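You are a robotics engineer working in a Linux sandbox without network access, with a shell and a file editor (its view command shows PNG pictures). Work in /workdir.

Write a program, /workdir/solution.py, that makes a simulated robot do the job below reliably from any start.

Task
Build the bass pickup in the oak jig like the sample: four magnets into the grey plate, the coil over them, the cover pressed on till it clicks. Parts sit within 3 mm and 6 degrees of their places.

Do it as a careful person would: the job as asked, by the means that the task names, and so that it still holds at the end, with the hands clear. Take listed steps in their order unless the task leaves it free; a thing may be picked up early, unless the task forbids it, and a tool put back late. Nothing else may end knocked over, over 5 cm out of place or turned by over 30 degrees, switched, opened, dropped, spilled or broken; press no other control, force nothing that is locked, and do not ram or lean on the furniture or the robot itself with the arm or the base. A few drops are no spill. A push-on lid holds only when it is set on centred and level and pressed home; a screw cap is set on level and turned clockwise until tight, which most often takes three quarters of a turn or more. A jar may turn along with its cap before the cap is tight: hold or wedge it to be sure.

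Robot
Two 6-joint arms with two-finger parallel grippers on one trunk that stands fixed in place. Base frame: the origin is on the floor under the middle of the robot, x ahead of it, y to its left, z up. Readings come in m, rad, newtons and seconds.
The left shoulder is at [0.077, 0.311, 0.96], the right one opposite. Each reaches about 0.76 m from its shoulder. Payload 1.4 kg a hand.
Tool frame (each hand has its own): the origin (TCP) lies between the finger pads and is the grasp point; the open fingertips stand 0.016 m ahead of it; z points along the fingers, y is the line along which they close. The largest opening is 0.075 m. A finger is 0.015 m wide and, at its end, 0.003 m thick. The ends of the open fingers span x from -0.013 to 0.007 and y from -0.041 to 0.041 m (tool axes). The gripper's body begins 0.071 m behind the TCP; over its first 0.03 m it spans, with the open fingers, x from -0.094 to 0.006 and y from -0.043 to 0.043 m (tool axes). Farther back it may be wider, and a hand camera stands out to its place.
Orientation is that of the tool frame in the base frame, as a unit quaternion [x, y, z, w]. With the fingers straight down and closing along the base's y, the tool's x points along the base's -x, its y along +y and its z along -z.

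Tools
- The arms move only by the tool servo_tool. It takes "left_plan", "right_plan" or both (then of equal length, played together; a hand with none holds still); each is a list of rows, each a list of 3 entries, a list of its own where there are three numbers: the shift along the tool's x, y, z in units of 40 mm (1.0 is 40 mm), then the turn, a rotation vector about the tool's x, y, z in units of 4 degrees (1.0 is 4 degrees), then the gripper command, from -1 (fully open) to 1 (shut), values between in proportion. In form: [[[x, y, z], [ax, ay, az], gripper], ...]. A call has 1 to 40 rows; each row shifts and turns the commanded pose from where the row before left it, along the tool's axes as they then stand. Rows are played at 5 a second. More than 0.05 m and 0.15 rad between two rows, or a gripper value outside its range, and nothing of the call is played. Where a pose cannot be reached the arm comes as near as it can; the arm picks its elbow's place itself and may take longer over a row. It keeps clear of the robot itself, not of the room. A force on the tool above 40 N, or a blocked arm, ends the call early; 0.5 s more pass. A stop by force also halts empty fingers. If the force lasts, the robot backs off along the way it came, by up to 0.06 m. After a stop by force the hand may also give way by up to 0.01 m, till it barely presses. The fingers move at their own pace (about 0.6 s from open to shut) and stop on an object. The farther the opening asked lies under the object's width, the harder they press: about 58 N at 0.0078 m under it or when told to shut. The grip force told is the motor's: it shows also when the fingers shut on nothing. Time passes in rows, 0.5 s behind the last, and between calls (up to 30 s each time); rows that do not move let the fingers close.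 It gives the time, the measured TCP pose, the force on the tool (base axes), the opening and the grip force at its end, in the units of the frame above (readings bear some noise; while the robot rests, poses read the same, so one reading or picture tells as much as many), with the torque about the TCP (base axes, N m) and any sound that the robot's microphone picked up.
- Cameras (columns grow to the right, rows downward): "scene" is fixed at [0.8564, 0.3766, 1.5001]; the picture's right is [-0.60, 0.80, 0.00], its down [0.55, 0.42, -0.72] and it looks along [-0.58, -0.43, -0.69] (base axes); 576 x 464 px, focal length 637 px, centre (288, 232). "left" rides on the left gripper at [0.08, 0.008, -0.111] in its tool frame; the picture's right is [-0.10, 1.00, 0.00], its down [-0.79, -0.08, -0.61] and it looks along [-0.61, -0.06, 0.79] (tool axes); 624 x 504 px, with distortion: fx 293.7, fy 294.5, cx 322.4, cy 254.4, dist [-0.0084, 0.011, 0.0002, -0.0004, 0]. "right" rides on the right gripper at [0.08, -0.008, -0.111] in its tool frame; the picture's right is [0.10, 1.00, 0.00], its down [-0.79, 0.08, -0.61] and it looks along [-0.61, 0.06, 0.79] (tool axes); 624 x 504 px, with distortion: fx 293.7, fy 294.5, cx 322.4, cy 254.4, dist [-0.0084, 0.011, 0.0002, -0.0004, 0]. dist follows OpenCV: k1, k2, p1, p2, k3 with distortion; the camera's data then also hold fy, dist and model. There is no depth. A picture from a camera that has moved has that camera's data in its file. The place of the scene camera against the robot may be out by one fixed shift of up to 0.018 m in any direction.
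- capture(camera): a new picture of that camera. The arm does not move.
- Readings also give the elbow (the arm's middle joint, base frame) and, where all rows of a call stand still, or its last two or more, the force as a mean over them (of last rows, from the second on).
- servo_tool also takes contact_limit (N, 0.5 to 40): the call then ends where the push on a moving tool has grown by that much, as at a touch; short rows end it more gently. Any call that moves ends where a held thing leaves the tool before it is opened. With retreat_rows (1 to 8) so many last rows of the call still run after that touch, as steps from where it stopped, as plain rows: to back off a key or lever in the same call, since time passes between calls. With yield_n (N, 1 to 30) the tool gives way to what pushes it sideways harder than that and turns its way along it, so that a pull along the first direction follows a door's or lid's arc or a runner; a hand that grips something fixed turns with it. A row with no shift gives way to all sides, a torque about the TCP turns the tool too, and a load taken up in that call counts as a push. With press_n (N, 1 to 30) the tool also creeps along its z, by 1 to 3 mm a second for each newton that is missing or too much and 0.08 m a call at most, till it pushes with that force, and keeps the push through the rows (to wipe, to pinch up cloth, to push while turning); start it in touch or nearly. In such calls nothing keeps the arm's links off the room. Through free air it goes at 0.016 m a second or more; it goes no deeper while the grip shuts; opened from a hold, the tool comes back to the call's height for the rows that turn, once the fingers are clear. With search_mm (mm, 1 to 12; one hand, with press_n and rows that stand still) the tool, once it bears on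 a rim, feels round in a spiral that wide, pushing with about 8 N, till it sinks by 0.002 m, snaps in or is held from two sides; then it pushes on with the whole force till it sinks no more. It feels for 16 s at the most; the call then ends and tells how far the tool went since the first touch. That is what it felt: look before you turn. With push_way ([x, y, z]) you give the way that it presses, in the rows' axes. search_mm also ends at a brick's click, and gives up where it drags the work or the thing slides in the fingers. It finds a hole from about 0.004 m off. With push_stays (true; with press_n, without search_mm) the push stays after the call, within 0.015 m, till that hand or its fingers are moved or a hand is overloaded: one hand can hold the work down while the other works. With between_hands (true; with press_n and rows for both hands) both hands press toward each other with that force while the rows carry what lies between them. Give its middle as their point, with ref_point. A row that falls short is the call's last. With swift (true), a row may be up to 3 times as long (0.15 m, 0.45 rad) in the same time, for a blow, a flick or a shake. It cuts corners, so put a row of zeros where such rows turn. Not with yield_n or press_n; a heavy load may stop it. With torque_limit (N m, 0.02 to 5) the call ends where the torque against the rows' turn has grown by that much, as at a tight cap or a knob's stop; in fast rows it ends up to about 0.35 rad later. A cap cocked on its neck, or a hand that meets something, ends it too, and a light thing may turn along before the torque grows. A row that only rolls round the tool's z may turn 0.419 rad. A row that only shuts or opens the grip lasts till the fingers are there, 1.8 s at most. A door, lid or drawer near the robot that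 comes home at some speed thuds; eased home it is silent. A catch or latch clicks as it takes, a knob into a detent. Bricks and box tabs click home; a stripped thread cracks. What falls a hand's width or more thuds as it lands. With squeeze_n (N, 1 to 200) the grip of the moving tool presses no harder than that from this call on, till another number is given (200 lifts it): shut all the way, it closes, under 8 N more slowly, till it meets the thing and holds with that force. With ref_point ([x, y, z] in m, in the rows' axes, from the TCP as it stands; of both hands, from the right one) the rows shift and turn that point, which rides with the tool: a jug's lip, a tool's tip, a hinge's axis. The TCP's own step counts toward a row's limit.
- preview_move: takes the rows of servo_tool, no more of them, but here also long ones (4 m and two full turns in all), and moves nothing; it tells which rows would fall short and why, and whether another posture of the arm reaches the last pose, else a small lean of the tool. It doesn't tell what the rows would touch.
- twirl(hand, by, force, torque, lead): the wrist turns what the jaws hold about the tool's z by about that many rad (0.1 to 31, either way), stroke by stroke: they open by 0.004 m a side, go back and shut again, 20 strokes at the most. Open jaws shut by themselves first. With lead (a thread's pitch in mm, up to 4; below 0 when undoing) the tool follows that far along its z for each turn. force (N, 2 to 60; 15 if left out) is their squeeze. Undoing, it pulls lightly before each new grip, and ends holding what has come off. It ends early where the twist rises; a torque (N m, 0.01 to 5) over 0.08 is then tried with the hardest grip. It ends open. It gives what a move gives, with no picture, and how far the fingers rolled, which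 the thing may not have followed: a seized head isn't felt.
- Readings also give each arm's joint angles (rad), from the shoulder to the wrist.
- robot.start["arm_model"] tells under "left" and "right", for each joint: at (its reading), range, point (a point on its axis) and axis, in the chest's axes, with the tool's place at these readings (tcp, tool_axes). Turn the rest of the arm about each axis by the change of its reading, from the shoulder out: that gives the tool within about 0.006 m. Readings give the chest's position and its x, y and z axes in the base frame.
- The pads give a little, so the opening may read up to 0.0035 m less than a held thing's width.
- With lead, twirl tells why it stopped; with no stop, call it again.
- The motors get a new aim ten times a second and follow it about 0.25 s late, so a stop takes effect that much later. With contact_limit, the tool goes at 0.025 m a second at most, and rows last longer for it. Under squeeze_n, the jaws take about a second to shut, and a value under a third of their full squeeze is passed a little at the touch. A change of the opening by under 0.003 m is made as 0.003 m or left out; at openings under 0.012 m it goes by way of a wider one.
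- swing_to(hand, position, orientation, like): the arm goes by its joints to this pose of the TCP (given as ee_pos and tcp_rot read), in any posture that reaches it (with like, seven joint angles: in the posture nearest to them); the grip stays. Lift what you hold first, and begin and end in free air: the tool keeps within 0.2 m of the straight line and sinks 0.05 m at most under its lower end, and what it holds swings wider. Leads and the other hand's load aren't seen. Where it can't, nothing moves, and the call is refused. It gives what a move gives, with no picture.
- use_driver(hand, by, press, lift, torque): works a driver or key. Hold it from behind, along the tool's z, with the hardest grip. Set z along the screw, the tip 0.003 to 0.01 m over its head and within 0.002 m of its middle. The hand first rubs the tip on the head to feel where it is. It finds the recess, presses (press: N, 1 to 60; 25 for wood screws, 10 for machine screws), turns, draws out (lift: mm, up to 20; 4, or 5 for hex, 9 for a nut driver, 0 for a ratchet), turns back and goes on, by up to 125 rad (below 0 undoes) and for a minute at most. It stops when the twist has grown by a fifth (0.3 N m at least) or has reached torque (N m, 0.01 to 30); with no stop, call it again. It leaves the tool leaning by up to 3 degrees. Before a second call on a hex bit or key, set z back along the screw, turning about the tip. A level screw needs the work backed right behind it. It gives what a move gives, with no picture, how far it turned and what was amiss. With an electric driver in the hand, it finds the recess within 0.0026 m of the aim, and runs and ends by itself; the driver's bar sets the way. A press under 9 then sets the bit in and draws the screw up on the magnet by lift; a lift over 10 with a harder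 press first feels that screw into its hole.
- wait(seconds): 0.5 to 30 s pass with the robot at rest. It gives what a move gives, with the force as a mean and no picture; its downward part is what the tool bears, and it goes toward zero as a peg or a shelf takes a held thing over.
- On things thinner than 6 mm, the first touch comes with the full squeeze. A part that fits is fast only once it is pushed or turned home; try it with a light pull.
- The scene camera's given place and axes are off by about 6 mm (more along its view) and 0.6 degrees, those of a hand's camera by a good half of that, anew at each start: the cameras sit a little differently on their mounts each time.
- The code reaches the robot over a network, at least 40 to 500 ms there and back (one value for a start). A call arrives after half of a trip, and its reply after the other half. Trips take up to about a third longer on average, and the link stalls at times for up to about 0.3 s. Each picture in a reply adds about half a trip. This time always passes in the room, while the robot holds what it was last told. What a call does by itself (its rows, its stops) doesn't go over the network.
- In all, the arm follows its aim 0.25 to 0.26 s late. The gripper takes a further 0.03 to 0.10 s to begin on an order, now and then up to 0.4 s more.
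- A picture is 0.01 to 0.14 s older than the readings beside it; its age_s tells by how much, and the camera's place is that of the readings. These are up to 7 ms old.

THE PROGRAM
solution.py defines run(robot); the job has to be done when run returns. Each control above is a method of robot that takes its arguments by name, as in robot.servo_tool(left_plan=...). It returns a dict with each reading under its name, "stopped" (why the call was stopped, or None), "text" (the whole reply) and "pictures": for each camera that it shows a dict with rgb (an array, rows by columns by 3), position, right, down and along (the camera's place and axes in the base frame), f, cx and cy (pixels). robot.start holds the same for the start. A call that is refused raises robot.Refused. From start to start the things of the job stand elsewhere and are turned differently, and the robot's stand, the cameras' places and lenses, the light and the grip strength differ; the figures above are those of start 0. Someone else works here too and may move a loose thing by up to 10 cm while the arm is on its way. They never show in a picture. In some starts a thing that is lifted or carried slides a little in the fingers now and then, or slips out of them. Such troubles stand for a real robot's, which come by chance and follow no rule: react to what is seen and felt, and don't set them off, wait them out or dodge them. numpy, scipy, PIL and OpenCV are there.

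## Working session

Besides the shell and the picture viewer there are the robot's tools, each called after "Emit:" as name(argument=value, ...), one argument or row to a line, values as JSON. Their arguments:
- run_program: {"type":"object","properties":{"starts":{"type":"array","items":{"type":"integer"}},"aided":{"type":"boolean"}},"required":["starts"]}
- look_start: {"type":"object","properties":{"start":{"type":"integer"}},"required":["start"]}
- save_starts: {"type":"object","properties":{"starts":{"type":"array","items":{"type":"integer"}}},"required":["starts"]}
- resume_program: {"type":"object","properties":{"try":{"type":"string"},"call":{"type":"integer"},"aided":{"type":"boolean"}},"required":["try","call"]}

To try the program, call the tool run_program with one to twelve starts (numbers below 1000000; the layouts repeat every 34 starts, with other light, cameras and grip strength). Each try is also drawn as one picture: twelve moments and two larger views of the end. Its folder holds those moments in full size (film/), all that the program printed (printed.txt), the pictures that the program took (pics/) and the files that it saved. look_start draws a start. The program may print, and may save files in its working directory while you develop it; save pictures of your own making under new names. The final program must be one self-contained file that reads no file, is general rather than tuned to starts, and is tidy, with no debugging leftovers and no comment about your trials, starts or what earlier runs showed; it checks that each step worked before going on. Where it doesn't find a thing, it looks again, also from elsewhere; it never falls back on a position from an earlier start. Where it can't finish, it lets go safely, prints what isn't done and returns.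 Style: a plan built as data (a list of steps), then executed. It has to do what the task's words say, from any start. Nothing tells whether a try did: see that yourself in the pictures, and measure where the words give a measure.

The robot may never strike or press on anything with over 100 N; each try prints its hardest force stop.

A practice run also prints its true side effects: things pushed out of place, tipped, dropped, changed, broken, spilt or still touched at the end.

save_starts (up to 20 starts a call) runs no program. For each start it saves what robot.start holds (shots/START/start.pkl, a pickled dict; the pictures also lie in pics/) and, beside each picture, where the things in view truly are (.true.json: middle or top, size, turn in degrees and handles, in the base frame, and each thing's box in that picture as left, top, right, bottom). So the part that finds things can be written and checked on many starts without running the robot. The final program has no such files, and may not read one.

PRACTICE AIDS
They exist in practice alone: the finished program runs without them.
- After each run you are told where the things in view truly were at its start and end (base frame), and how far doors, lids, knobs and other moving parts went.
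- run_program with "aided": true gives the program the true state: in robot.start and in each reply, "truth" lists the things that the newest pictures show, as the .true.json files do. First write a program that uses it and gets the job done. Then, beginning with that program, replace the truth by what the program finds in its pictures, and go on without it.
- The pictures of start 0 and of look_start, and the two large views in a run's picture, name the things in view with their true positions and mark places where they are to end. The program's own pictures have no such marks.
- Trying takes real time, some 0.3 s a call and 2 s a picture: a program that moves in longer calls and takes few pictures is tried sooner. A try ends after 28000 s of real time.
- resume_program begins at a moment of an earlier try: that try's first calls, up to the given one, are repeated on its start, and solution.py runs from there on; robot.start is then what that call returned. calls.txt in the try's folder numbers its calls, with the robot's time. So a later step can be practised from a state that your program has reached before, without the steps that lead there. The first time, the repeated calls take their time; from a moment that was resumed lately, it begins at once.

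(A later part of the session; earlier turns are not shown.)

View /workdir/view/a.png

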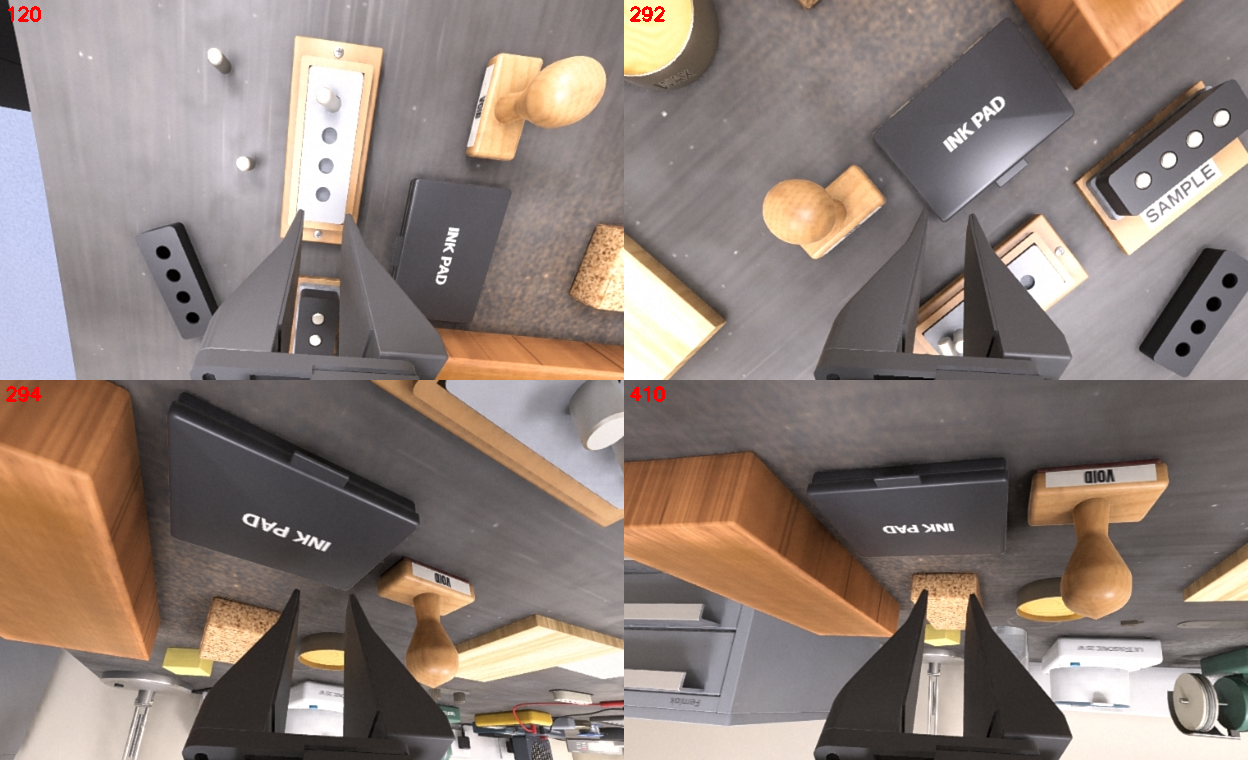

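```bash
cd /workdir && wc -l src/*.py devtail.py && cat src/f_job.py
```

```text
  147 src/a_geom.py
  258 src/b_vision.py
  143 src/c_world.py
  165 src/d_arm.py
  140 src/e_bench.py
  648 src/f_job.py
   36 devtail.py
 1537 total

# ---------------------------------------------------------------- looking about

PARTS = {COIL: 1, COVER: 1, MAGNET: 4}
SEATS = {0: MAGNET, 1: MAGNET, 2: MAGNET, 3: MAGNET, "coil": COIL, "cover": COVER}
OVERVIEWS = (((0.43, 0.28, -90), (0.41, 0.2, 0), (0.43, 0.12, 90), (0.43, 0.0, 70)),       # x, y outward, yaw of the hand
             ((0.52, 0.3, 60), (0.33, 0.26, -60), (0.33, 0.08, -30), (0.5, 0.14, -50)))


class Lookout:
    """Moves the arms over the bench, and keeps track of what is on it."""

    def __init__(self, robot):
        self.robot = robot
        self.arms = [Arm(robot, hand) for hand in HANDS]
        self.world, self.bench = World(), Bench()
        self.jig = self.sample = None
        self.loose = []         # parts that lie about
        self.put = {}           # parts that were put into the jig, by their seats
        self.fitted = {}        # those of them that showed there at the last look
        self.working = None     # the arm that is over the bench

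    @property
    def things(self):
        return [thing for thing in (self.jig, self.sample, *self.loose, *self.fitted.values()) if thing]

    def seat(self, name):
        """Where a part belongs."""
        shape = SEATS[name]
        if shape is MAGNET:
            return self.jig.pose @ pose((HOLES[name], 0, shape.size[2] - HOLE_DEPTH))
        tops = np.array([self.put[hole].place[1:] for hole in range(4)])
        along = HOLES @ tops
        return level((*tops.mean(0), PLATE + shape.size[2]), np.arctan2(along[1], along[0]))

    def seated(self, name):
        """A part as it lies when it has just been put into this seat."""
        return Thing(SEATS[name], raised(self.seat(name), PROUD if name == "cover" else 0))

    def missing(self, shape):
        """How many things of this shape are not accounted for."""
        return PARTS.get(shape, 1) - sum(thing.shape is shape for thing in self.things)

    def forget(self, thing):
        self.loose = [other for other in self.loose if other is not thing]
        self.put, self.fitted = ({name: other for name, other in seats.items() if other is not thing}
                                 for seats in (self.put, self.fitted))

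    def travel(self, arm, goal, grip=None):
        """Goes to these joint angles in an arch that is high enough for all that is in the way."""
        points = hand_surface(max(arm.opening, grip or 0))
        if arm.load:
            points = np.vstack([points, apply(arm.load.seat, arm.load.shape.shell)])
        share = (1 - np.cos(np.linspace(0, np.pi, 25)))[:, None] / 2
        arch = np.sqrt(np.sin(np.pi * share)) * [0, -1, 0, 0, 0, 0]
        paths = np.array([arm.joints + (goal - arm.joints) * share + height * arch for height in np.arange(0, 0.6, 0.05)])
        paths = np.clip(paths, arm.chain.low + 0.01, arm.chain.high - 0.01)
        tools = arm.calibration.tool(paths)
        gaps = self.bench.gaps(tools, points, self.things).min(-1)
        run = np.r_[0, np.cumsum(np.linalg.norm(np.diff(apply(tools[0], points), axis=0), axis=-1).max(-1))]
        wanted = np.minimum(25 * MM, np.minimum(gaps[0, 0] + 0.3 * run, gaps[0, -1] + 0.3 * (run[-1] - run)))
        path = paths[np.argmax(np.minimum((gaps - wanted).min(-1), -1 * MM))]
        path = path[[4, 8, 12, 16, 20, 24]] if run[-1] > 40 * MM else path[[12, 24]]
        way = np.clip((path[-1] - path[-2]) / 0.01, -1, 1)
        path[-1] += np.abs(way) * arm.leads(way)
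        arm.play(path, grip, rest=2)

    def park(self, arm):
        side = np.sign(arm.chain.points[0, 1])
        self.travel(arm, arm.chain.solve(level((0.22, 0.47 * side, 1.0)) @ pointing_down()), None if arm.load else 20 * MM)
        arm.swing(arm.aim)
        self.working = None

    def call_in(self, arm):
        """Makes way for this arm."""
        if self.working not in (None, arm):
            self.park(self.working)
        self.working = arm

    def look_at(self, point, distance, arms=None, yaw=None, earlier=(), target=None):
        """Points a hand camera steeply at a spot, from another side than the earlier views; yaw is a wish for the hand."""
        yaws, leans, further = (grid.ravel() for grid in np.meshgrid(np.arange(-150, 151, 15) * DEG, np.arange(-40, 41, 10) * DEG, (0, 0.2)))
        self.bench.map(self.things)
        options = []
        for arm in arms or self.arms:
            cameras = level((0, 0, 0), yaws) @ pointing_down(leans) @ arm.calibration.mount
            rays = cameras[:, :3, :3] @ np.array([0, -0.35, 0.937])
            cameras[:, :3, 3] = point - distance * (1 + further[:, None]) * rays
            tools = cameras @ inverse(arm.calibration.mount)
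            joints = arm.calibration.joints(tools)
            gaps = self.bench.gaps(tools, hand_surface(arm.opening), self.things).min(-1)
            cost = np.arccos(-rays[:, 2]) + 2 * further + 0.25 * (arm is not self.working)
            cost += 0 if yaw is None else 0.5 * np.abs(yaws - yaw)
            for view in earlier:
                cost += np.exp(-np.sum((cameras - view.camera)[:, :3, 3] ** 2, 1) / (0.4 * distance) ** 2)
            cost[(arm.chain.room(joints) < 0.08) | (gaps < 20 * MM)] = np.inf
            options.append((cost.min(), arm, joints[cost.argmin()]))
        cost, arm, joints = min(options, key=lambda option: option[0])
        if not np.isfinite(cost):
            return None
        self.call_in(arm)
        self.travel(arm, joints, 20 * MM)
        return self.observe(arm, target=target, reach=20 * MM)

    def mask(self, view, thing, load=None):
        """What the hand, its load and taller things hide of a thing."""
        seen, floor = inverse(view.camera), thing.top + thing.shape.points[:, 2].min()
        solids = [apply(inverse(view.calibration.mount) @ load.seat, load.shape.shell)] if load else []
        for other in self.things:
            shell = apply(seen, np.maximum(apply(other.pose, other.shape.shell), [-np.inf, -np.inf, floor]))
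            if other.top > thing.top + 0.5 * MM and shell[:, 2].min() > 0.02:
                solids.append(shell)
        return view.picture.hidden(solids)

    def spot(self, view, thing, reach, load=None):
        """Looks for a thing near its known place: None if that is out of view, else its sighting or False."""
        picture, in_jig = view.picture, thing.top > PLATE + 10 * MM
        shape = COVER_IN_JIG if in_jig and thing.shape is COVER else thing.shape
        frame = inverse(view.camera) @ thing.pose
        distance = np.linalg.norm(frame[:3, 3])
        if distance > 0.45 or view.camera[2, 3] - thing.top < 0.2 * distance or frame[2, 3] < 0.5 * distance:
            return None
        mask = self.mask(view, thing, load)
        _, _, facing, visible = picture.outline(shape, frame, mask)
        if visible.sum() < (0.2 if shape is JIG else 0.6) * facing.sum():
            return None
        if reach and not in_jig:
            yaws = [0] if shape.round else np.arange(-6, 7, 3) * DEG
            matches = [match for match in picture.search(shape, frame, (reach, reach), yaws, mask) if match[0] > 0.4]
            if not matches:
                return False
            frame = max(matches, key=lambda match: match[0] - 0.2 * np.linalg.norm((match[1] - frame)[:3, 3]) / reach)[1]
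        doubt = np.array([0.003 if shape.round else 0.015] * 3 + [2 * MM] * 3)
        starts = frame @ COVER_PLAY if shape is COVER_IN_JIG else [frame]
        sighting = max((picture.fit(shape, start, doubt, mask) for start in starts), key=lambda fit: fit.found)
        return sighting if sighting.found > min(shape.proof, 0.62 if thing in self.things else 1) else False

    def sight(self, view, thing, reach, load=None):
        """Measures a thing in a view, and tells whether it shows there."""
        sighting = thing not in view.sightings and self.spot(view, thing, reach, load)
        if sighting:
            self.world.accept(view, thing, sighting)
        return thing in view.sightings

    def observe(self, arm, loose=1.0, target=None, reach=14 * MM):
        """Takes a picture and measures the known things in it; a target is sought within the given reach."""
        view = arm.look(loose)
        steady = sum(other.calibration is view.calibration and self.jig in other.sightings for other in self.world.views) > 2
        for thing in self.things + ([] if target in self.things + [None] else [target]):
            if self.jig and (view.sightings or thing is not self.sample):
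                span = (0 if steady else 25 * MM) if thing is self.jig else reach if thing is target else 7 * MM
                self.sight(view, thing, span, arm.load)
        arm.stray = view.stray
        if view.sightings and not arm.load:
            self.bench.carve(view)
        return view

    def find_jig(self, views):
        """Searches the whole bench for the jig."""
        centre = level((0.5, 0, PLATE))
        for view in views:
            picture, mask = view.picture, view.picture.hidden([])
            for _, frame, scale in picture.search(JIG, inverse(view.camera) @ centre, (0.22, 0.33), np.arange(0, 180, 5) * DEG,
                                                  mask, (0.94, 1, 1.06), 1.6 * MM)[:3]:
                frame[:3, 3] /= scale
                sighting = picture.fit(JIG, frame, np.array([0.05] * 3 + [5 * MM] * 3), mask, 5)
                if sighting.seen > 0.8 and sighting.found > 0.82:
                    frame = view.camera @ sighting.pose
                    self.jig = Thing(JIG, level((*frame[:2, 3], PLATE), yaw_of(frame) % np.pi))
                    self.world.accept(view, self.jig, sighting)
                    return

    def anchor(self, view):
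        """Measures the jig in a view whose pose is still rough."""
        picture, mask = view.picture, view.picture.hidden([])
        for _, frame, scale in picture.search(JIG, inverse(view.camera) @ self.jig.pose, (45 * MM, 45 * MM),
                                              np.arange(-9, 10, 3) * DEG, mask, np.arange(0.88, 1.13, 0.04))[:1]:
            frame[:3, 3] /= scale
            sighting = picture.fit(JIG, frame, np.array([0.05] * 3 + [5 * MM] * 3), mask, 5)
            if sighting.seen > 0.7 and sighting.found > 0.8:
                self.world.accept(view, self.jig, sighting)

    def overview(self, arm, spots):
        side = np.sign(arm.chain.points[0, 1])
        views = [self.look_at(np.array([x, y * side, PLATE]), 0.29, [arm], yaw * side * DEG) for x, y, yaw in spots]
        return [view for view in views if view]

    def calibrate(self):
        """Finds the jig and calibrates both arms on it and on their own fingers; gives the views taken."""
        for arm in self.arms:
            arm.find_fingers(Picture(self.robot.start["pictures"][arm.hand]))
            self.park(arm)
        views = {arm: [] for arm in self.arms}
        for spots, arm in itertools.product(OVERVIEWS, self.arms):
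            if not self.jig or not views[arm]:
                new = self.overview(arm, spots)
                for view in new:
                    arm.find_fingers(view.picture)
                views[arm] += new
                if not self.jig:
                    self.find_jig(new)
        if not self.jig:
            raise Trouble("the jig is nowhere to be seen")
        for arm in self.arms[::-1]:
            close = []
            for distance in (0.25, 0.22):
                close += filter(None, [self.look_at(self.jig.pose[:3, 3], distance, [arm], earlier=close)])
            views[arm] += close
            for view in views[arm][::-1]:
                if self.jig not in view.sightings:
                    self.anchor(view)
                self.bench.carve(view)
        return sum(views.values(), [])

    def hints(self, view, shape):
        """What looks like a thing of this shape on the bench, each as (how much so, its pose to the camera)."""
        if shape not in view.hints:
            picture, mask = view.picture, view.picture.hidden([])
            region = level((self.jig.place[1] - 0.06, self.jig.place[2] + 0.03, TABLE + shape.size[2]))
            yaws = [0] if shape.round else np.arange(0, 180, 4) * DEG
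            view.hints[shape] = []
            for score, frame, _ in picture.search(shape, inverse(view.camera) @ region, (0.22, 0.35), yaws, mask)[:14]:
                if score > 0.45 and np.linalg.norm(frame[:3, 3]) < 0.45:
                    sighting = picture.fit(shape, frame, np.array([0.003 if shape.round else 0.015] * 3 + [2 * MM] * 3), mask)
                    dull = shape is MAGNET and not picture.bright_disc(sighting.pose)
                    view.hints[shape].append((score * sighting.found ** 2 * sighting.seen * (0.3 if dull else 1), frame))
        return view.hints[shape]

    def confirm(self, thing, views, looks=2, arms=None):
        """Looks at a thing from close by, and if it does not show, from elsewhere; the views join the given ones."""
        own = []
        for _ in range(looks):
            view = self.look_at(thing.pose[:3, 3], 0.19 if thing.shape.round else 0.22, arms, earlier=own, target=thing)
            if view:
                own.append(view)
                views.append(view)
                if thing in view.sightings:
                    return True
        return False

    def find(self, shape, views):
        """Checks the likeliest places in these views till no thing of this shape is missing."""
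        failed = []
        while self.missing(shape) > 0 and len(failed) < 3:
            hints = [(rating, Thing(shape, view.camera @ frame)) for view in views for rating, frame in self.hints(view, shape)]
            hints = [(rating, thing) for rating, thing in hints
                     if all(self.bench.gap(other, thing.pose[None, :3, 3] * [1, 1, 0])[0] > 4 * MM for other in self.things + failed)]
            ratings = [rating + 0.5 * sum(more for more, other in hints if np.linalg.norm(other.place[1:] - thing.place[1:]) < 9 * MM)
                       for rating, thing in hints]
            say('hints', shape.name, [(round(float(r), 2), (h[1].place * [57.3, 1000, 1000]).round().tolist()) for r, h in sorted(zip(ratings, hints), key=lambda e: -e[0])[:1]])  # DEV
            if max(ratings, default=0) < 0.3:
                return
            thing = hints[np.argmax(ratings)][1]
            if not self.confirm(thing, views):
                failed.append(thing)
                continue
            for view in views:
                if view in self.world.views:
                    self.sight(view, thing, 7 * MM)
            if shape is SAMPLE:
                self.sample = thing
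            else:
                self.loose.append(thing)

    def shows_seated(self, view, thing):
        """Whether a part shows in its seat; a magnet's end has to be about as bright as those of its neighbours."""
< truncated lines 276-364 >
...space, 40 * MM) - 0.15 * np.linalg.norm(spots[:, :2] - [max(0.38, near + 0.02), 0], axis=1)
        chosen = []
        for spot in spots[np.argsort(-merit)][space[np.argsort(-merit)] > 6 * MM]:
            if len(chosen) < 4 and all(np.linalg.norm(spot - other) > 50 * MM for other in chosen):
                chosen.append(spot)
        yaws = [0] if shape.round else np.arange(0, 180, 30) * DEG
        return [level(spot + [0, 0, shape.size[2]], yaw) for spot in chosen for yaw in yaws]

    def aim_at(self, arm, target, points, accuracy, tries, watch=None):
        """Repeats a descent onto target() till these points of the tool arrive within the accuracy; gives the last view."""
        for attempt in range(tries):
            arm.descend(target())
            view = self.observe(arm, target=watch)
            miss = apply(arm.tool, points) - apply(target(), points)
            say('  aim', (miss.mean(0) * 1000).round(2), np.abs(miss[:, :2]).max().round(5) * 1000, arm.leads(arm.way) * 1000)  # DEV
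            close = np.linalg.norm(miss[:, :2], axis=1).max() < accuracy and abs(miss[:, 2].mean()) < 2 * MM
            arm.learn(target(), 0.3 if close else 0.6 if attempt == 0 else 0.45)
            if close:
                break
        return view

    def pick(self, thing, way):
        arm, shape = way.arm, thing.shape
        tips = np.array([[0, 0, 11 * MM]])
        above = shape.size[2] - HANDLING[shape].tips + 5 * MM

        def target(height=0.0):
            return raised(thing.pose @ way.take.turn @ way.grasp, height)

        views = []
        self.confirm(thing, views, 1, [arm])
        for other in self.loose:
            near = min(np.linalg.norm(other.place[1:] - spot.place[1:]) for spot in (thing, self.jig)) < 0.17
            if near and not any(other in view.sightings for view in views) and not self.confirm(other, views):
                raise Trouble(f"a {other.shape.name} is no longer where it was")
        self.call_in(arm)
        self.travel(arm, arm.along(target(above + 15 * MM)), way.take.opening)
        views = [self.observe(arm, target=thing)]
        views.append(self.aim_at(arm, lambda: target(above), tips, 0.3 * (way.take.opening - shape.size[1]), 4, thing))
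        if not any(thing in view.sightings for view in views):
            raise Trouble(f"the {shape.name} is no longer where it was")
        self.aim_at(arm, target, tips, 2.2 * MM, 3, thing)
        arm.relax()
        arm.play(grip=0, rest=5)
        self.forget(thing)
        slip = as_six(way.grasp @ inverse(arm.tool) @ thing.pose @ way.take.turn)
        say('  seat', slip * 1000)  # DEV
        seat = inverse(way.grasp) @ motion(slip * [0, 1, 0, 1, 0, 1])     # the pads centre and square the part
        arm.load = Load(shape, seat)
        arm.rise(35 * MM)

    def release(self, arm, opening):
        arm.relax()
        arm.load = None
        arm.play(grip=opening, rest=4)
        arm.rise(30 * MM)

    def set_down(self, arm, frame, posture):
        """Stands the part that the hand holds on the bench."""
        shape = arm.load.shape

        def target(height=0.0):
            return raised(frame @ posture.turn @ inverse(arm.load.seat), height)

        self.travel(arm, arm.along(target(28 * MM)))
        self.aim_at(arm, lambda: target(9 * MM), arm.load.seat[None, :3, 3], 4 * MM, 2)
        arm.sink(14 * MM)
        rest = arm.tool @ arm.load.seat
        thing = Thing(shape, level((*rest[:2, 3], frame[2, 3]), yaw_of(rest)))
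        self.release(arm, posture.opening)
        self.loose.append(thing)
        if thing not in self.observe(arm, target=thing).sightings and not self.confirm(thing, []):
            raise Trouble(f"the {shape.name} does not stand where it was put down")
        return thing

    def insert(self, way, name):
        """Lowers the part that the hand holds into its seat, and lets go."""
        arm, shape = way.arm, way.arm.load.shape
        handling = HANDLING[shape]
        ends = np.array([[-1, 0, 0], [1, 0, 0]]) * (0 if shape.round else HOLES[-1]) - [0, 0, shape.size[2]]
        aside = np.zeros(2)

        def target(height):
            return raised(self.seat(name) @ way.put.turn @ pose((*aside, 0)) @ inverse(arm.load.seat), height)

        def over_seat():
            return ((arm.tool - target(0)) @ arm.load.seat)[2, 3]

        self.travel(arm, arm.along(target(max(handling.hover, 18 * MM) + 12 * MM)))
        self.observe(arm)
        pecks = list(self.PECKS)
        while pecks:
            aside = pecks.pop(0)
            self.aim_at(arm, lambda: target(handling.hover), apply(arm.load.seat, ends), 0.9 * MM, 5)
            arm.sink(over_seat() + 2 * MM, handling.urge)
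            self.observe(arm, 3)
            say('  over seat', over_seat() * 1000, (apply(arm.tool @ arm.load.seat, ends) - apply(self.seat(name), ends)).mean(0) * 1000)  # DEV
            if over_seat() < handling.entry - 2.5 * MM:
                break
            if shape.round and over_seat() > handling.entry + 1.5 * MM:       # it touches early, so it has slid down in the fingers
                arm.load.seat = arm.load.seat @ pose((0, 0, handling.entry - over_seat()))
                pecks = list(self.PECKS)
            arm.relax()
            arm.rise(10 * MM)
        else:
            raise Trouble(f"the {shape.name} does not go in")
        self.release(arm, way.put.opening)

    def fit(self, name):
        """Brings a part into this seat, by way of a better place to take it from if need be."""
        shape, seat = SEATS[name], self.seat(name)
        self.bench.map(self.things)
        choices = [(self.transfer(thing, thing.pose, seat), thing) for thing in self.loose if thing.shape is shape]
        if not choices:
            raise Trouble(f"no {shape.name} is at hand")
        way, thing = min(choices, key=lambda choice: choice[0].cost)
        say('direct', [round(float(c[0].cost), 2) for c in choices])  # DEV
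        if way.cost > 3.5:
            relays = [(self.transfer(thing, thing.pose, spot), self.transfer(thing, spot, seat), spot)
                      for spot in self.free_spots(shape, [other for other in self.things if other is not thing])]
            for first, second, spot in sorted(relays, key=lambda relay: relay[0].cost + relay[1].cost)[:1]:
                say('relay', first.cost, second.cost, spot[:3, 3])  # DEV
                if first.cost + second.cost + 1.5 < way.cost:
                    self.pick(thing, first)
                    thing = self.set_down(first.arm, spot, first.put)
                    way = self.transfer(thing, thing.pose, self.seat(name))
        self.place(thing, way, name)

    def place(self, thing, way, name):
        """Takes a part into this seat, and checks that it and the parts before it show in their seats."""
        shape, seat = thing.shape, self.seat(name)  # DEV
        if not np.isfinite(way.cost):
            raise Trouble(f"neither arm can bring the {thing.shape.name} to the jig")
        say('FIT', shape.name, name, way.arm.hand, 'cost %.2f %.2f %.2f' % (way.cost, way.take.cost, way.put.cost), 'lean %.0f yaws %.0f %.0f tilt %.0f %.0f' % (np.arcsin(way.grasp[2, 0]) / DEG, yaw_of(thing.pose @ way.take.turn) / DEG, yaw_of(seat @ way.put.turn) / DEG, way.take.turn[2, 1] / DEG, way.put.turn[2, 1] / DEG), way.take.opening, way.put.opening)  # DEV
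        self.pick(thing, way)
        self.insert(way, name)
        self.fitted[name] = self.put[name] = self.seated(name)
        wanted = set(self.fitted)
        self.inspect(wanted)
        seen = wanted <= set(self.fitted)  # DEV
        for k, t in self.fitted.items(): say('  fitted', k, seen, (inverse(self.jig.pose) @ t.pose)[:3, 3] * 1000, round((t.place[0] - self.jig.place[0]) / DEG, 1))  # DEV
        if not wanted <= set(self.fitted):
            raise Trouble(f"after the {thing.shape.name} went in, not all parts show in their seats")

    def cover_centred(self):
        """Whether the holes of the cover lie over the magnets, so that it can go home."""
        if self.clicked or self.jammed or "cover" not in self.fitted:
            return self.clicked
        holes = np.outer(HOLES, (1, 0, 0))
        off = apply(self.fitted["cover"].pose, holes) - apply(self.seat("cover"), holes)
        say('  cover off', np.linalg.norm(off[:, :2], axis=1).max() * 1000)  # DEV
        return np.linalg.norm(off[:, :2], axis=1).max() < 1.7 * MM

    def reseat_cover(self):
        """Lifts the cover off the magnets and sets it on anew."""
        cover = self.fitted["cover"]
        self.place(cover, self.transfer(cover, cover.pose, self.seat("cover")), "cover")
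        self.jammed = False
        if not self.cover_centred():
            raise Trouble("the cover is not centred on the magnets")

    def press_posture(self):
        """The arm, tool pose, opening and way to push with which the cover is pressed with the least strain."""
        cover = self.fitted["cover"]
        yaws, leans, slants = (grid.ravel() for grid in np.meshgrid(
            np.arange(0, 360, 15) * DEG, np.r_[-40:-4:4, 6:31:6] * DEG, (0, 0.1, 0.2)))
        spans = np.arange(7, 21) * MM
        xs, ys = np.abs(np.outer(np.sin(yaws), spans)), np.abs(np.outer(np.cos(yaws), spans))
        land = np.minimum(np.hypot(xs[..., None] - HOLES, ys[..., None]).min(-1) - 5 * MM, COVER.size[1] / 2 - ys)
        openings = 2 * spans[land.argmax(1)] - 3 * MM
        tips = np.outer(np.sign(leans), (-6 * MM, 0, 0)) + [0, 0, 16 * MM]
        tools = cover.pose @ level((0, 0, 0), yaws) @ pointing_down(leans) @ pose(-tips)
        gaps = self.bench.gaps(tools, hand_surface(30 * MM), [thing for thing in (self.sample, *self.loose) if thing]).min(-1)
        options = []
        for arm in self.arms:
            outward = (cover.pose[:3, 3] - arm.chain.points[0]) * [1, 1, 0]
            pushes = np.outer(slants, outward / np.linalg.norm(outward)) - [0, 0, 1]
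            joints = arm.calibration.joints(tools)
            room = np.minimum(arm.chain.room(joints), arm.chain.room(arm.calibration.joints(raised(tools, 28 * MM))) + 0.03)
            strain = 25 * arm.give(np.nan_to_num(joints), tips, (pushes[:, None] @ tools[:, :3, :3])[:, 0]) / arm.MOST_GIVE
            cost = (np.sum(strain ** 2, 1) + 5 * slants ** 2 + (1 - np.minimum(room / 0.25, 1)) ** 2
                    + 0.2 * self.setbacks * self.chance.random(len(yaws)))
            best = np.where((room > 0.03) & (gaps > 10 * MM), cost, np.inf).argmin()
            if room[best] > 0.03 and gaps[best] > 10 * MM:
                options.append((cost[best], arm, inverse(cover.pose) @ tools[best], openings[best], tips[best], pushes[best]))
                say('press option', arm.hand, round(cost[best], 2), yaws[best] / DEG, leans[best] / DEG, slants[best], openings[best], strain[best], room[best])  # DEV
        if not options:
            raise Trouble("neither arm can press on the cover")
        return min(options, key=lambda option: option[0])[1:]

    def press_cover(self):
        """Presses on the cover beside the magnets, harder and harder, till it clicks."""
        cover = self.fitted["cover"]
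        arm, stance, opening, tip, push = self.press_posture()
        self.call_in(arm)
        self.travel(arm, arm.along(raised(cover.pose @ stance, 25 * MM)), opening)
        self.aim_at(arm, lambda: raised(cover.pose @ stance, 9 * MM), tip[None], 1.5 * MM, 3)
        arm.sink(15 * MM)
        try:
            for force in (10, 16, 20, 23, 25, 33):
                arm.press(tip, force * push)
                say('  press', force, arm.reply.get(arm.hand + '_mean force'), (inverse(cover.pose) @ arm.tool @ np.r_[tip, 1])[:3] * 1000)  # DEV
                if "snap" in arm.heard:
                    break
            arm.play([arm.joints], pace=0.4, rest=1)
        finally:
            self.clicked = "snap" in arm.heard
            self.jammed = not self.clicked
        arm.rise(30 * MM)
        if not self.clicked:
            raise Trouble("the cover does not click")

    def let_go(self):
        """Puts down what a hand still holds, and lifts it clear of the bench."""
        arm = self.working
        if arm:
            arm.relax()
            if not arm.load:
                arm.play(grip=max(arm.opening, 20 * MM), rest=4)
            arm.rise(30 * MM)
            if arm.load:
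                shape, hold = arm.load.shape, inverse(arm.load.seat)
                options = [(spot, *postures(arm, self.bench, self.things, shape, spot, hold[None]))
                           for spot in self.free_spots(shape, self.things)]
                options = [(spot, posture) for spot, posture in options if np.isfinite(posture.cost)]
                if not options:
                    raise Trouble(f"there is no room to put the {shape.name} down")
                self.set_down(arm, *min(options, key=lambda option: option[1].cost))

    def withdraw(self):
        if self.working:
            self.park(self.working)
        self.clear = True

    def recover(self):
        self.setbacks += 1
        self.let_go()
        if self.order and not self.clicked:
            self.take_stock()


# ---------------------------------------------------------------- the plan

@dataclass
class Step:
    name: str
    work: Callable
    done: Callable


def plan(job):
    def filled(number):
        return job.order is not None and job.order[number] in job.fitted

    return [
        Step("find the jig and the parts", job.survey, lambda: job.order is not None),
        *(Step(f"set magnet {number + 1} into the plate", lambda number=number: job.fit(job.order[number]),
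               lambda number=number: filled(number)) for number in range(4)),
        Step("lay the coil over the magnets", lambda: job.fit("coil"), lambda: "coil" in job.fitted),
        Step("set the cover on", lambda: job.fit("cover"), lambda: "cover" in job.fitted),
        Step("centre the cover", job.reseat_cover, job.cover_centred),
        Step("press the cover till it clicks", job.press_cover, lambda: job.clicked),
        Step("take the hands clear", job.withdraw, lambda: job.clear),
    ]


def attempt(robot, work):
    """Does some work; tells whether that went without trouble."""
    try:
        work()
    except (Trouble, robot.Refused) as trouble:
        print(trouble)
        say('TROUBLE', trouble)  # DEV
        return False
    return True


def run(robot):
    job = Job(robot)
    steps = plan(job)
    failures = Counter()
    while pending := [step for step in steps if not step.done()]:
        step = pending[0]
        say('STEP', step.name)  # DEV
        if attempt(robot, step.work):
            job.setbacks = 0
            continue
        failures[step.name] += 1
        if failures[step.name] > RETRIES:
            attempt(robot, job.let_go)
            attempt(robot, job.withdraw)
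            print("Not done:", "; ".join(step.name for step in steps if not step.done()))
            return
        attempt(robot, job.recover)
```

```bash
cd /workdir && sed -n 272,368p src/f_job.py
```

```text
    def inspect(self, wanted=frozenset(SEATS)):
        """Looks at the jig from one side after another, till the wanted seats show filled; gives the views."""
        def filled(name):
            thing = self.put.get(name) or self.seated(name)
            if sum(self.shows_seated(view, thing) for view in views) >= (1 if name in self.put else 2):
                self.fitted[name] = self.put[name] = thing
            return name in self.fitted

        views = []
        for _ in range(3):
            views += filter(None, [self.look_at(self.jig.pose[:3, 3], 0.21, earlier=views)])
            self.fitted = {}
            if "coil" in self.put and not filled("coil") and filled("cover"):       # it hides the other parts
                self.fitted = dict(self.put)
            elif all([filled(hole) for hole in range(4)]):
                filled("coil")
            if wanted <= set(self.fitted):
                break
        return views

    def take_stock(self, views=()):
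        """Finds out anew where all parts are, beginning with these views if there are any."""
        views = list(views)
        if not views:
            views = self.inspect()
            self.loose = [thing for thing in self.loose if any(thing in view.sightings for view in views) or self.confirm(thing, views)]
        for spots, arm in [((), self.arms[0]), *itertools.product(OVERVIEWS[::-1], self.arms)]:
            views += self.overview(arm, spots)
            for shape in (SAMPLE, *PARTS):
                self.find(shape, views)
            if all(self.missing(shape) <= 0 for shape in PARTS):
                return
        raise Trouble("not to be seen: " + ", ".join(shape.name for shape in PARTS if self.missing(shape) > 0))


# ---------------------------------------------------------------- handling the parts

class Job(Lookout):
    """Takes the parts to their seats."""

    # Where a part is aimed at each try, along the fingers' width and across it.
    PECKS = np.array([(0, 0), (0, 0), (1.4, 0), (-1.4, 0), (0, 1.3), (0, -1.3), (2.8, 0), (-2.8, 0)]) * MM

    def __init__(self, robot):
        super().__init__(robot)
        self.area = None        # corners of the part of the bench where things were found
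        self.order = None       # the holes in the order in which they are filled
        self.setbacks = 0       # failures since the last success; they vary the choice of posture
        self.chance = np.random.default_rng(0)
        self.jammed = self.clicked = self.clear = False

    def survey(self):
        self.take_stock([] if self.jig else self.calibrate())
        places = np.array([thing.place[1:] for thing in self.things])
        self.area = places.min(0), places.max(0)
        self.bench.map(self.things)
        hardness = []
        for hole, neighbour in ((3, 2), (0, 1)):
            others = [*filter(None, (self.jig, self.sample)), Thing(MAGNET, self.seat(neighbour))]
            grasps = grasp(MAGNET, HANDLING[MAGNET].leans)
            hardness.append(min(way.cost for arm in self.arms for way in postures(arm, self.bench, others, MAGNET, self.seat(hole), grasps)))
        self.order = (0, 1, 2, 3) if hardness[0] < hardness[1] else (3, 2, 1, 0)

    def transfer(self, thing, source, goal):
        """The best way to take a part from one frame to another."""
        others = [other for other in self.things if other is not thing]
        leans = HANDLING[thing.shape].leans
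        grasps = grasp(thing.shape, leans)
        liking = ((leans - 10 * DEG) / (55 * DEG)) ** 2 + 0.5 * self.setbacks * self.chance.random(len(leans))
        ways = []
        for arm in self.arms:
            takes = postures(arm, self.bench, others, thing.shape, source, grasps)
            puts = postures(arm, self.bench, others, thing.shape, goal, grasps)
            ways += [Transfer(0.7 * take.cost + put.cost + extra + 0.2 * (arm is not self.working), arm, hold, take, put)
                     for hold, take, put, extra in zip(grasps, takes, puts, liking)]
        return min(ways, key=lambda way: way.cost)

    def free_spots(self, shape, others):
        """Poses on the bench with room for a part beside these things, among the places where things were found."""
        (near, right), (_, left) = self.area
        spots = np.array(list(itertools.product(np.arange(near, self.jig.place[1], 0.015), np.arange(right, left, 0.015), [TABLE])))
        space = np.min([self.bench.gap(other, spots) for other in others], 0) - shape.size[0] / 2
        merit = np.minimum(space, 40 * MM) - 0.15 * np.linalg.norm(spots[:, :2] - [max(0.38, near + 0.02), 0], axis=1)
        chosen = []
        for spot in spots[np.argsort(-merit)][space[np.argsort(-merit)] > 6 * MM]:
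            if len(chosen) < 4 and all(np.linalg.norm(spot - other) > 50 * MM for other in chosen):
                chosen.append(spot)
        yaws = [0] if shape.round else np.arange(0, 180, 30) * DEG
        return [level(spot + [0, 0, shape.size[2]], yaw) for spot in chosen for yaw in yaws]

    def aim_at(self, arm, target, points, accuracy, tries, watch=None):
        """Repeats a descent onto target() till these points of the tool arrive within the accuracy; gives the last view."""
        for attempt in range(tries):
            arm.descend(target())
            view = self.observe(arm, target=watch)
            miss = apply(arm.tool, points) - apply(target(), points)
```

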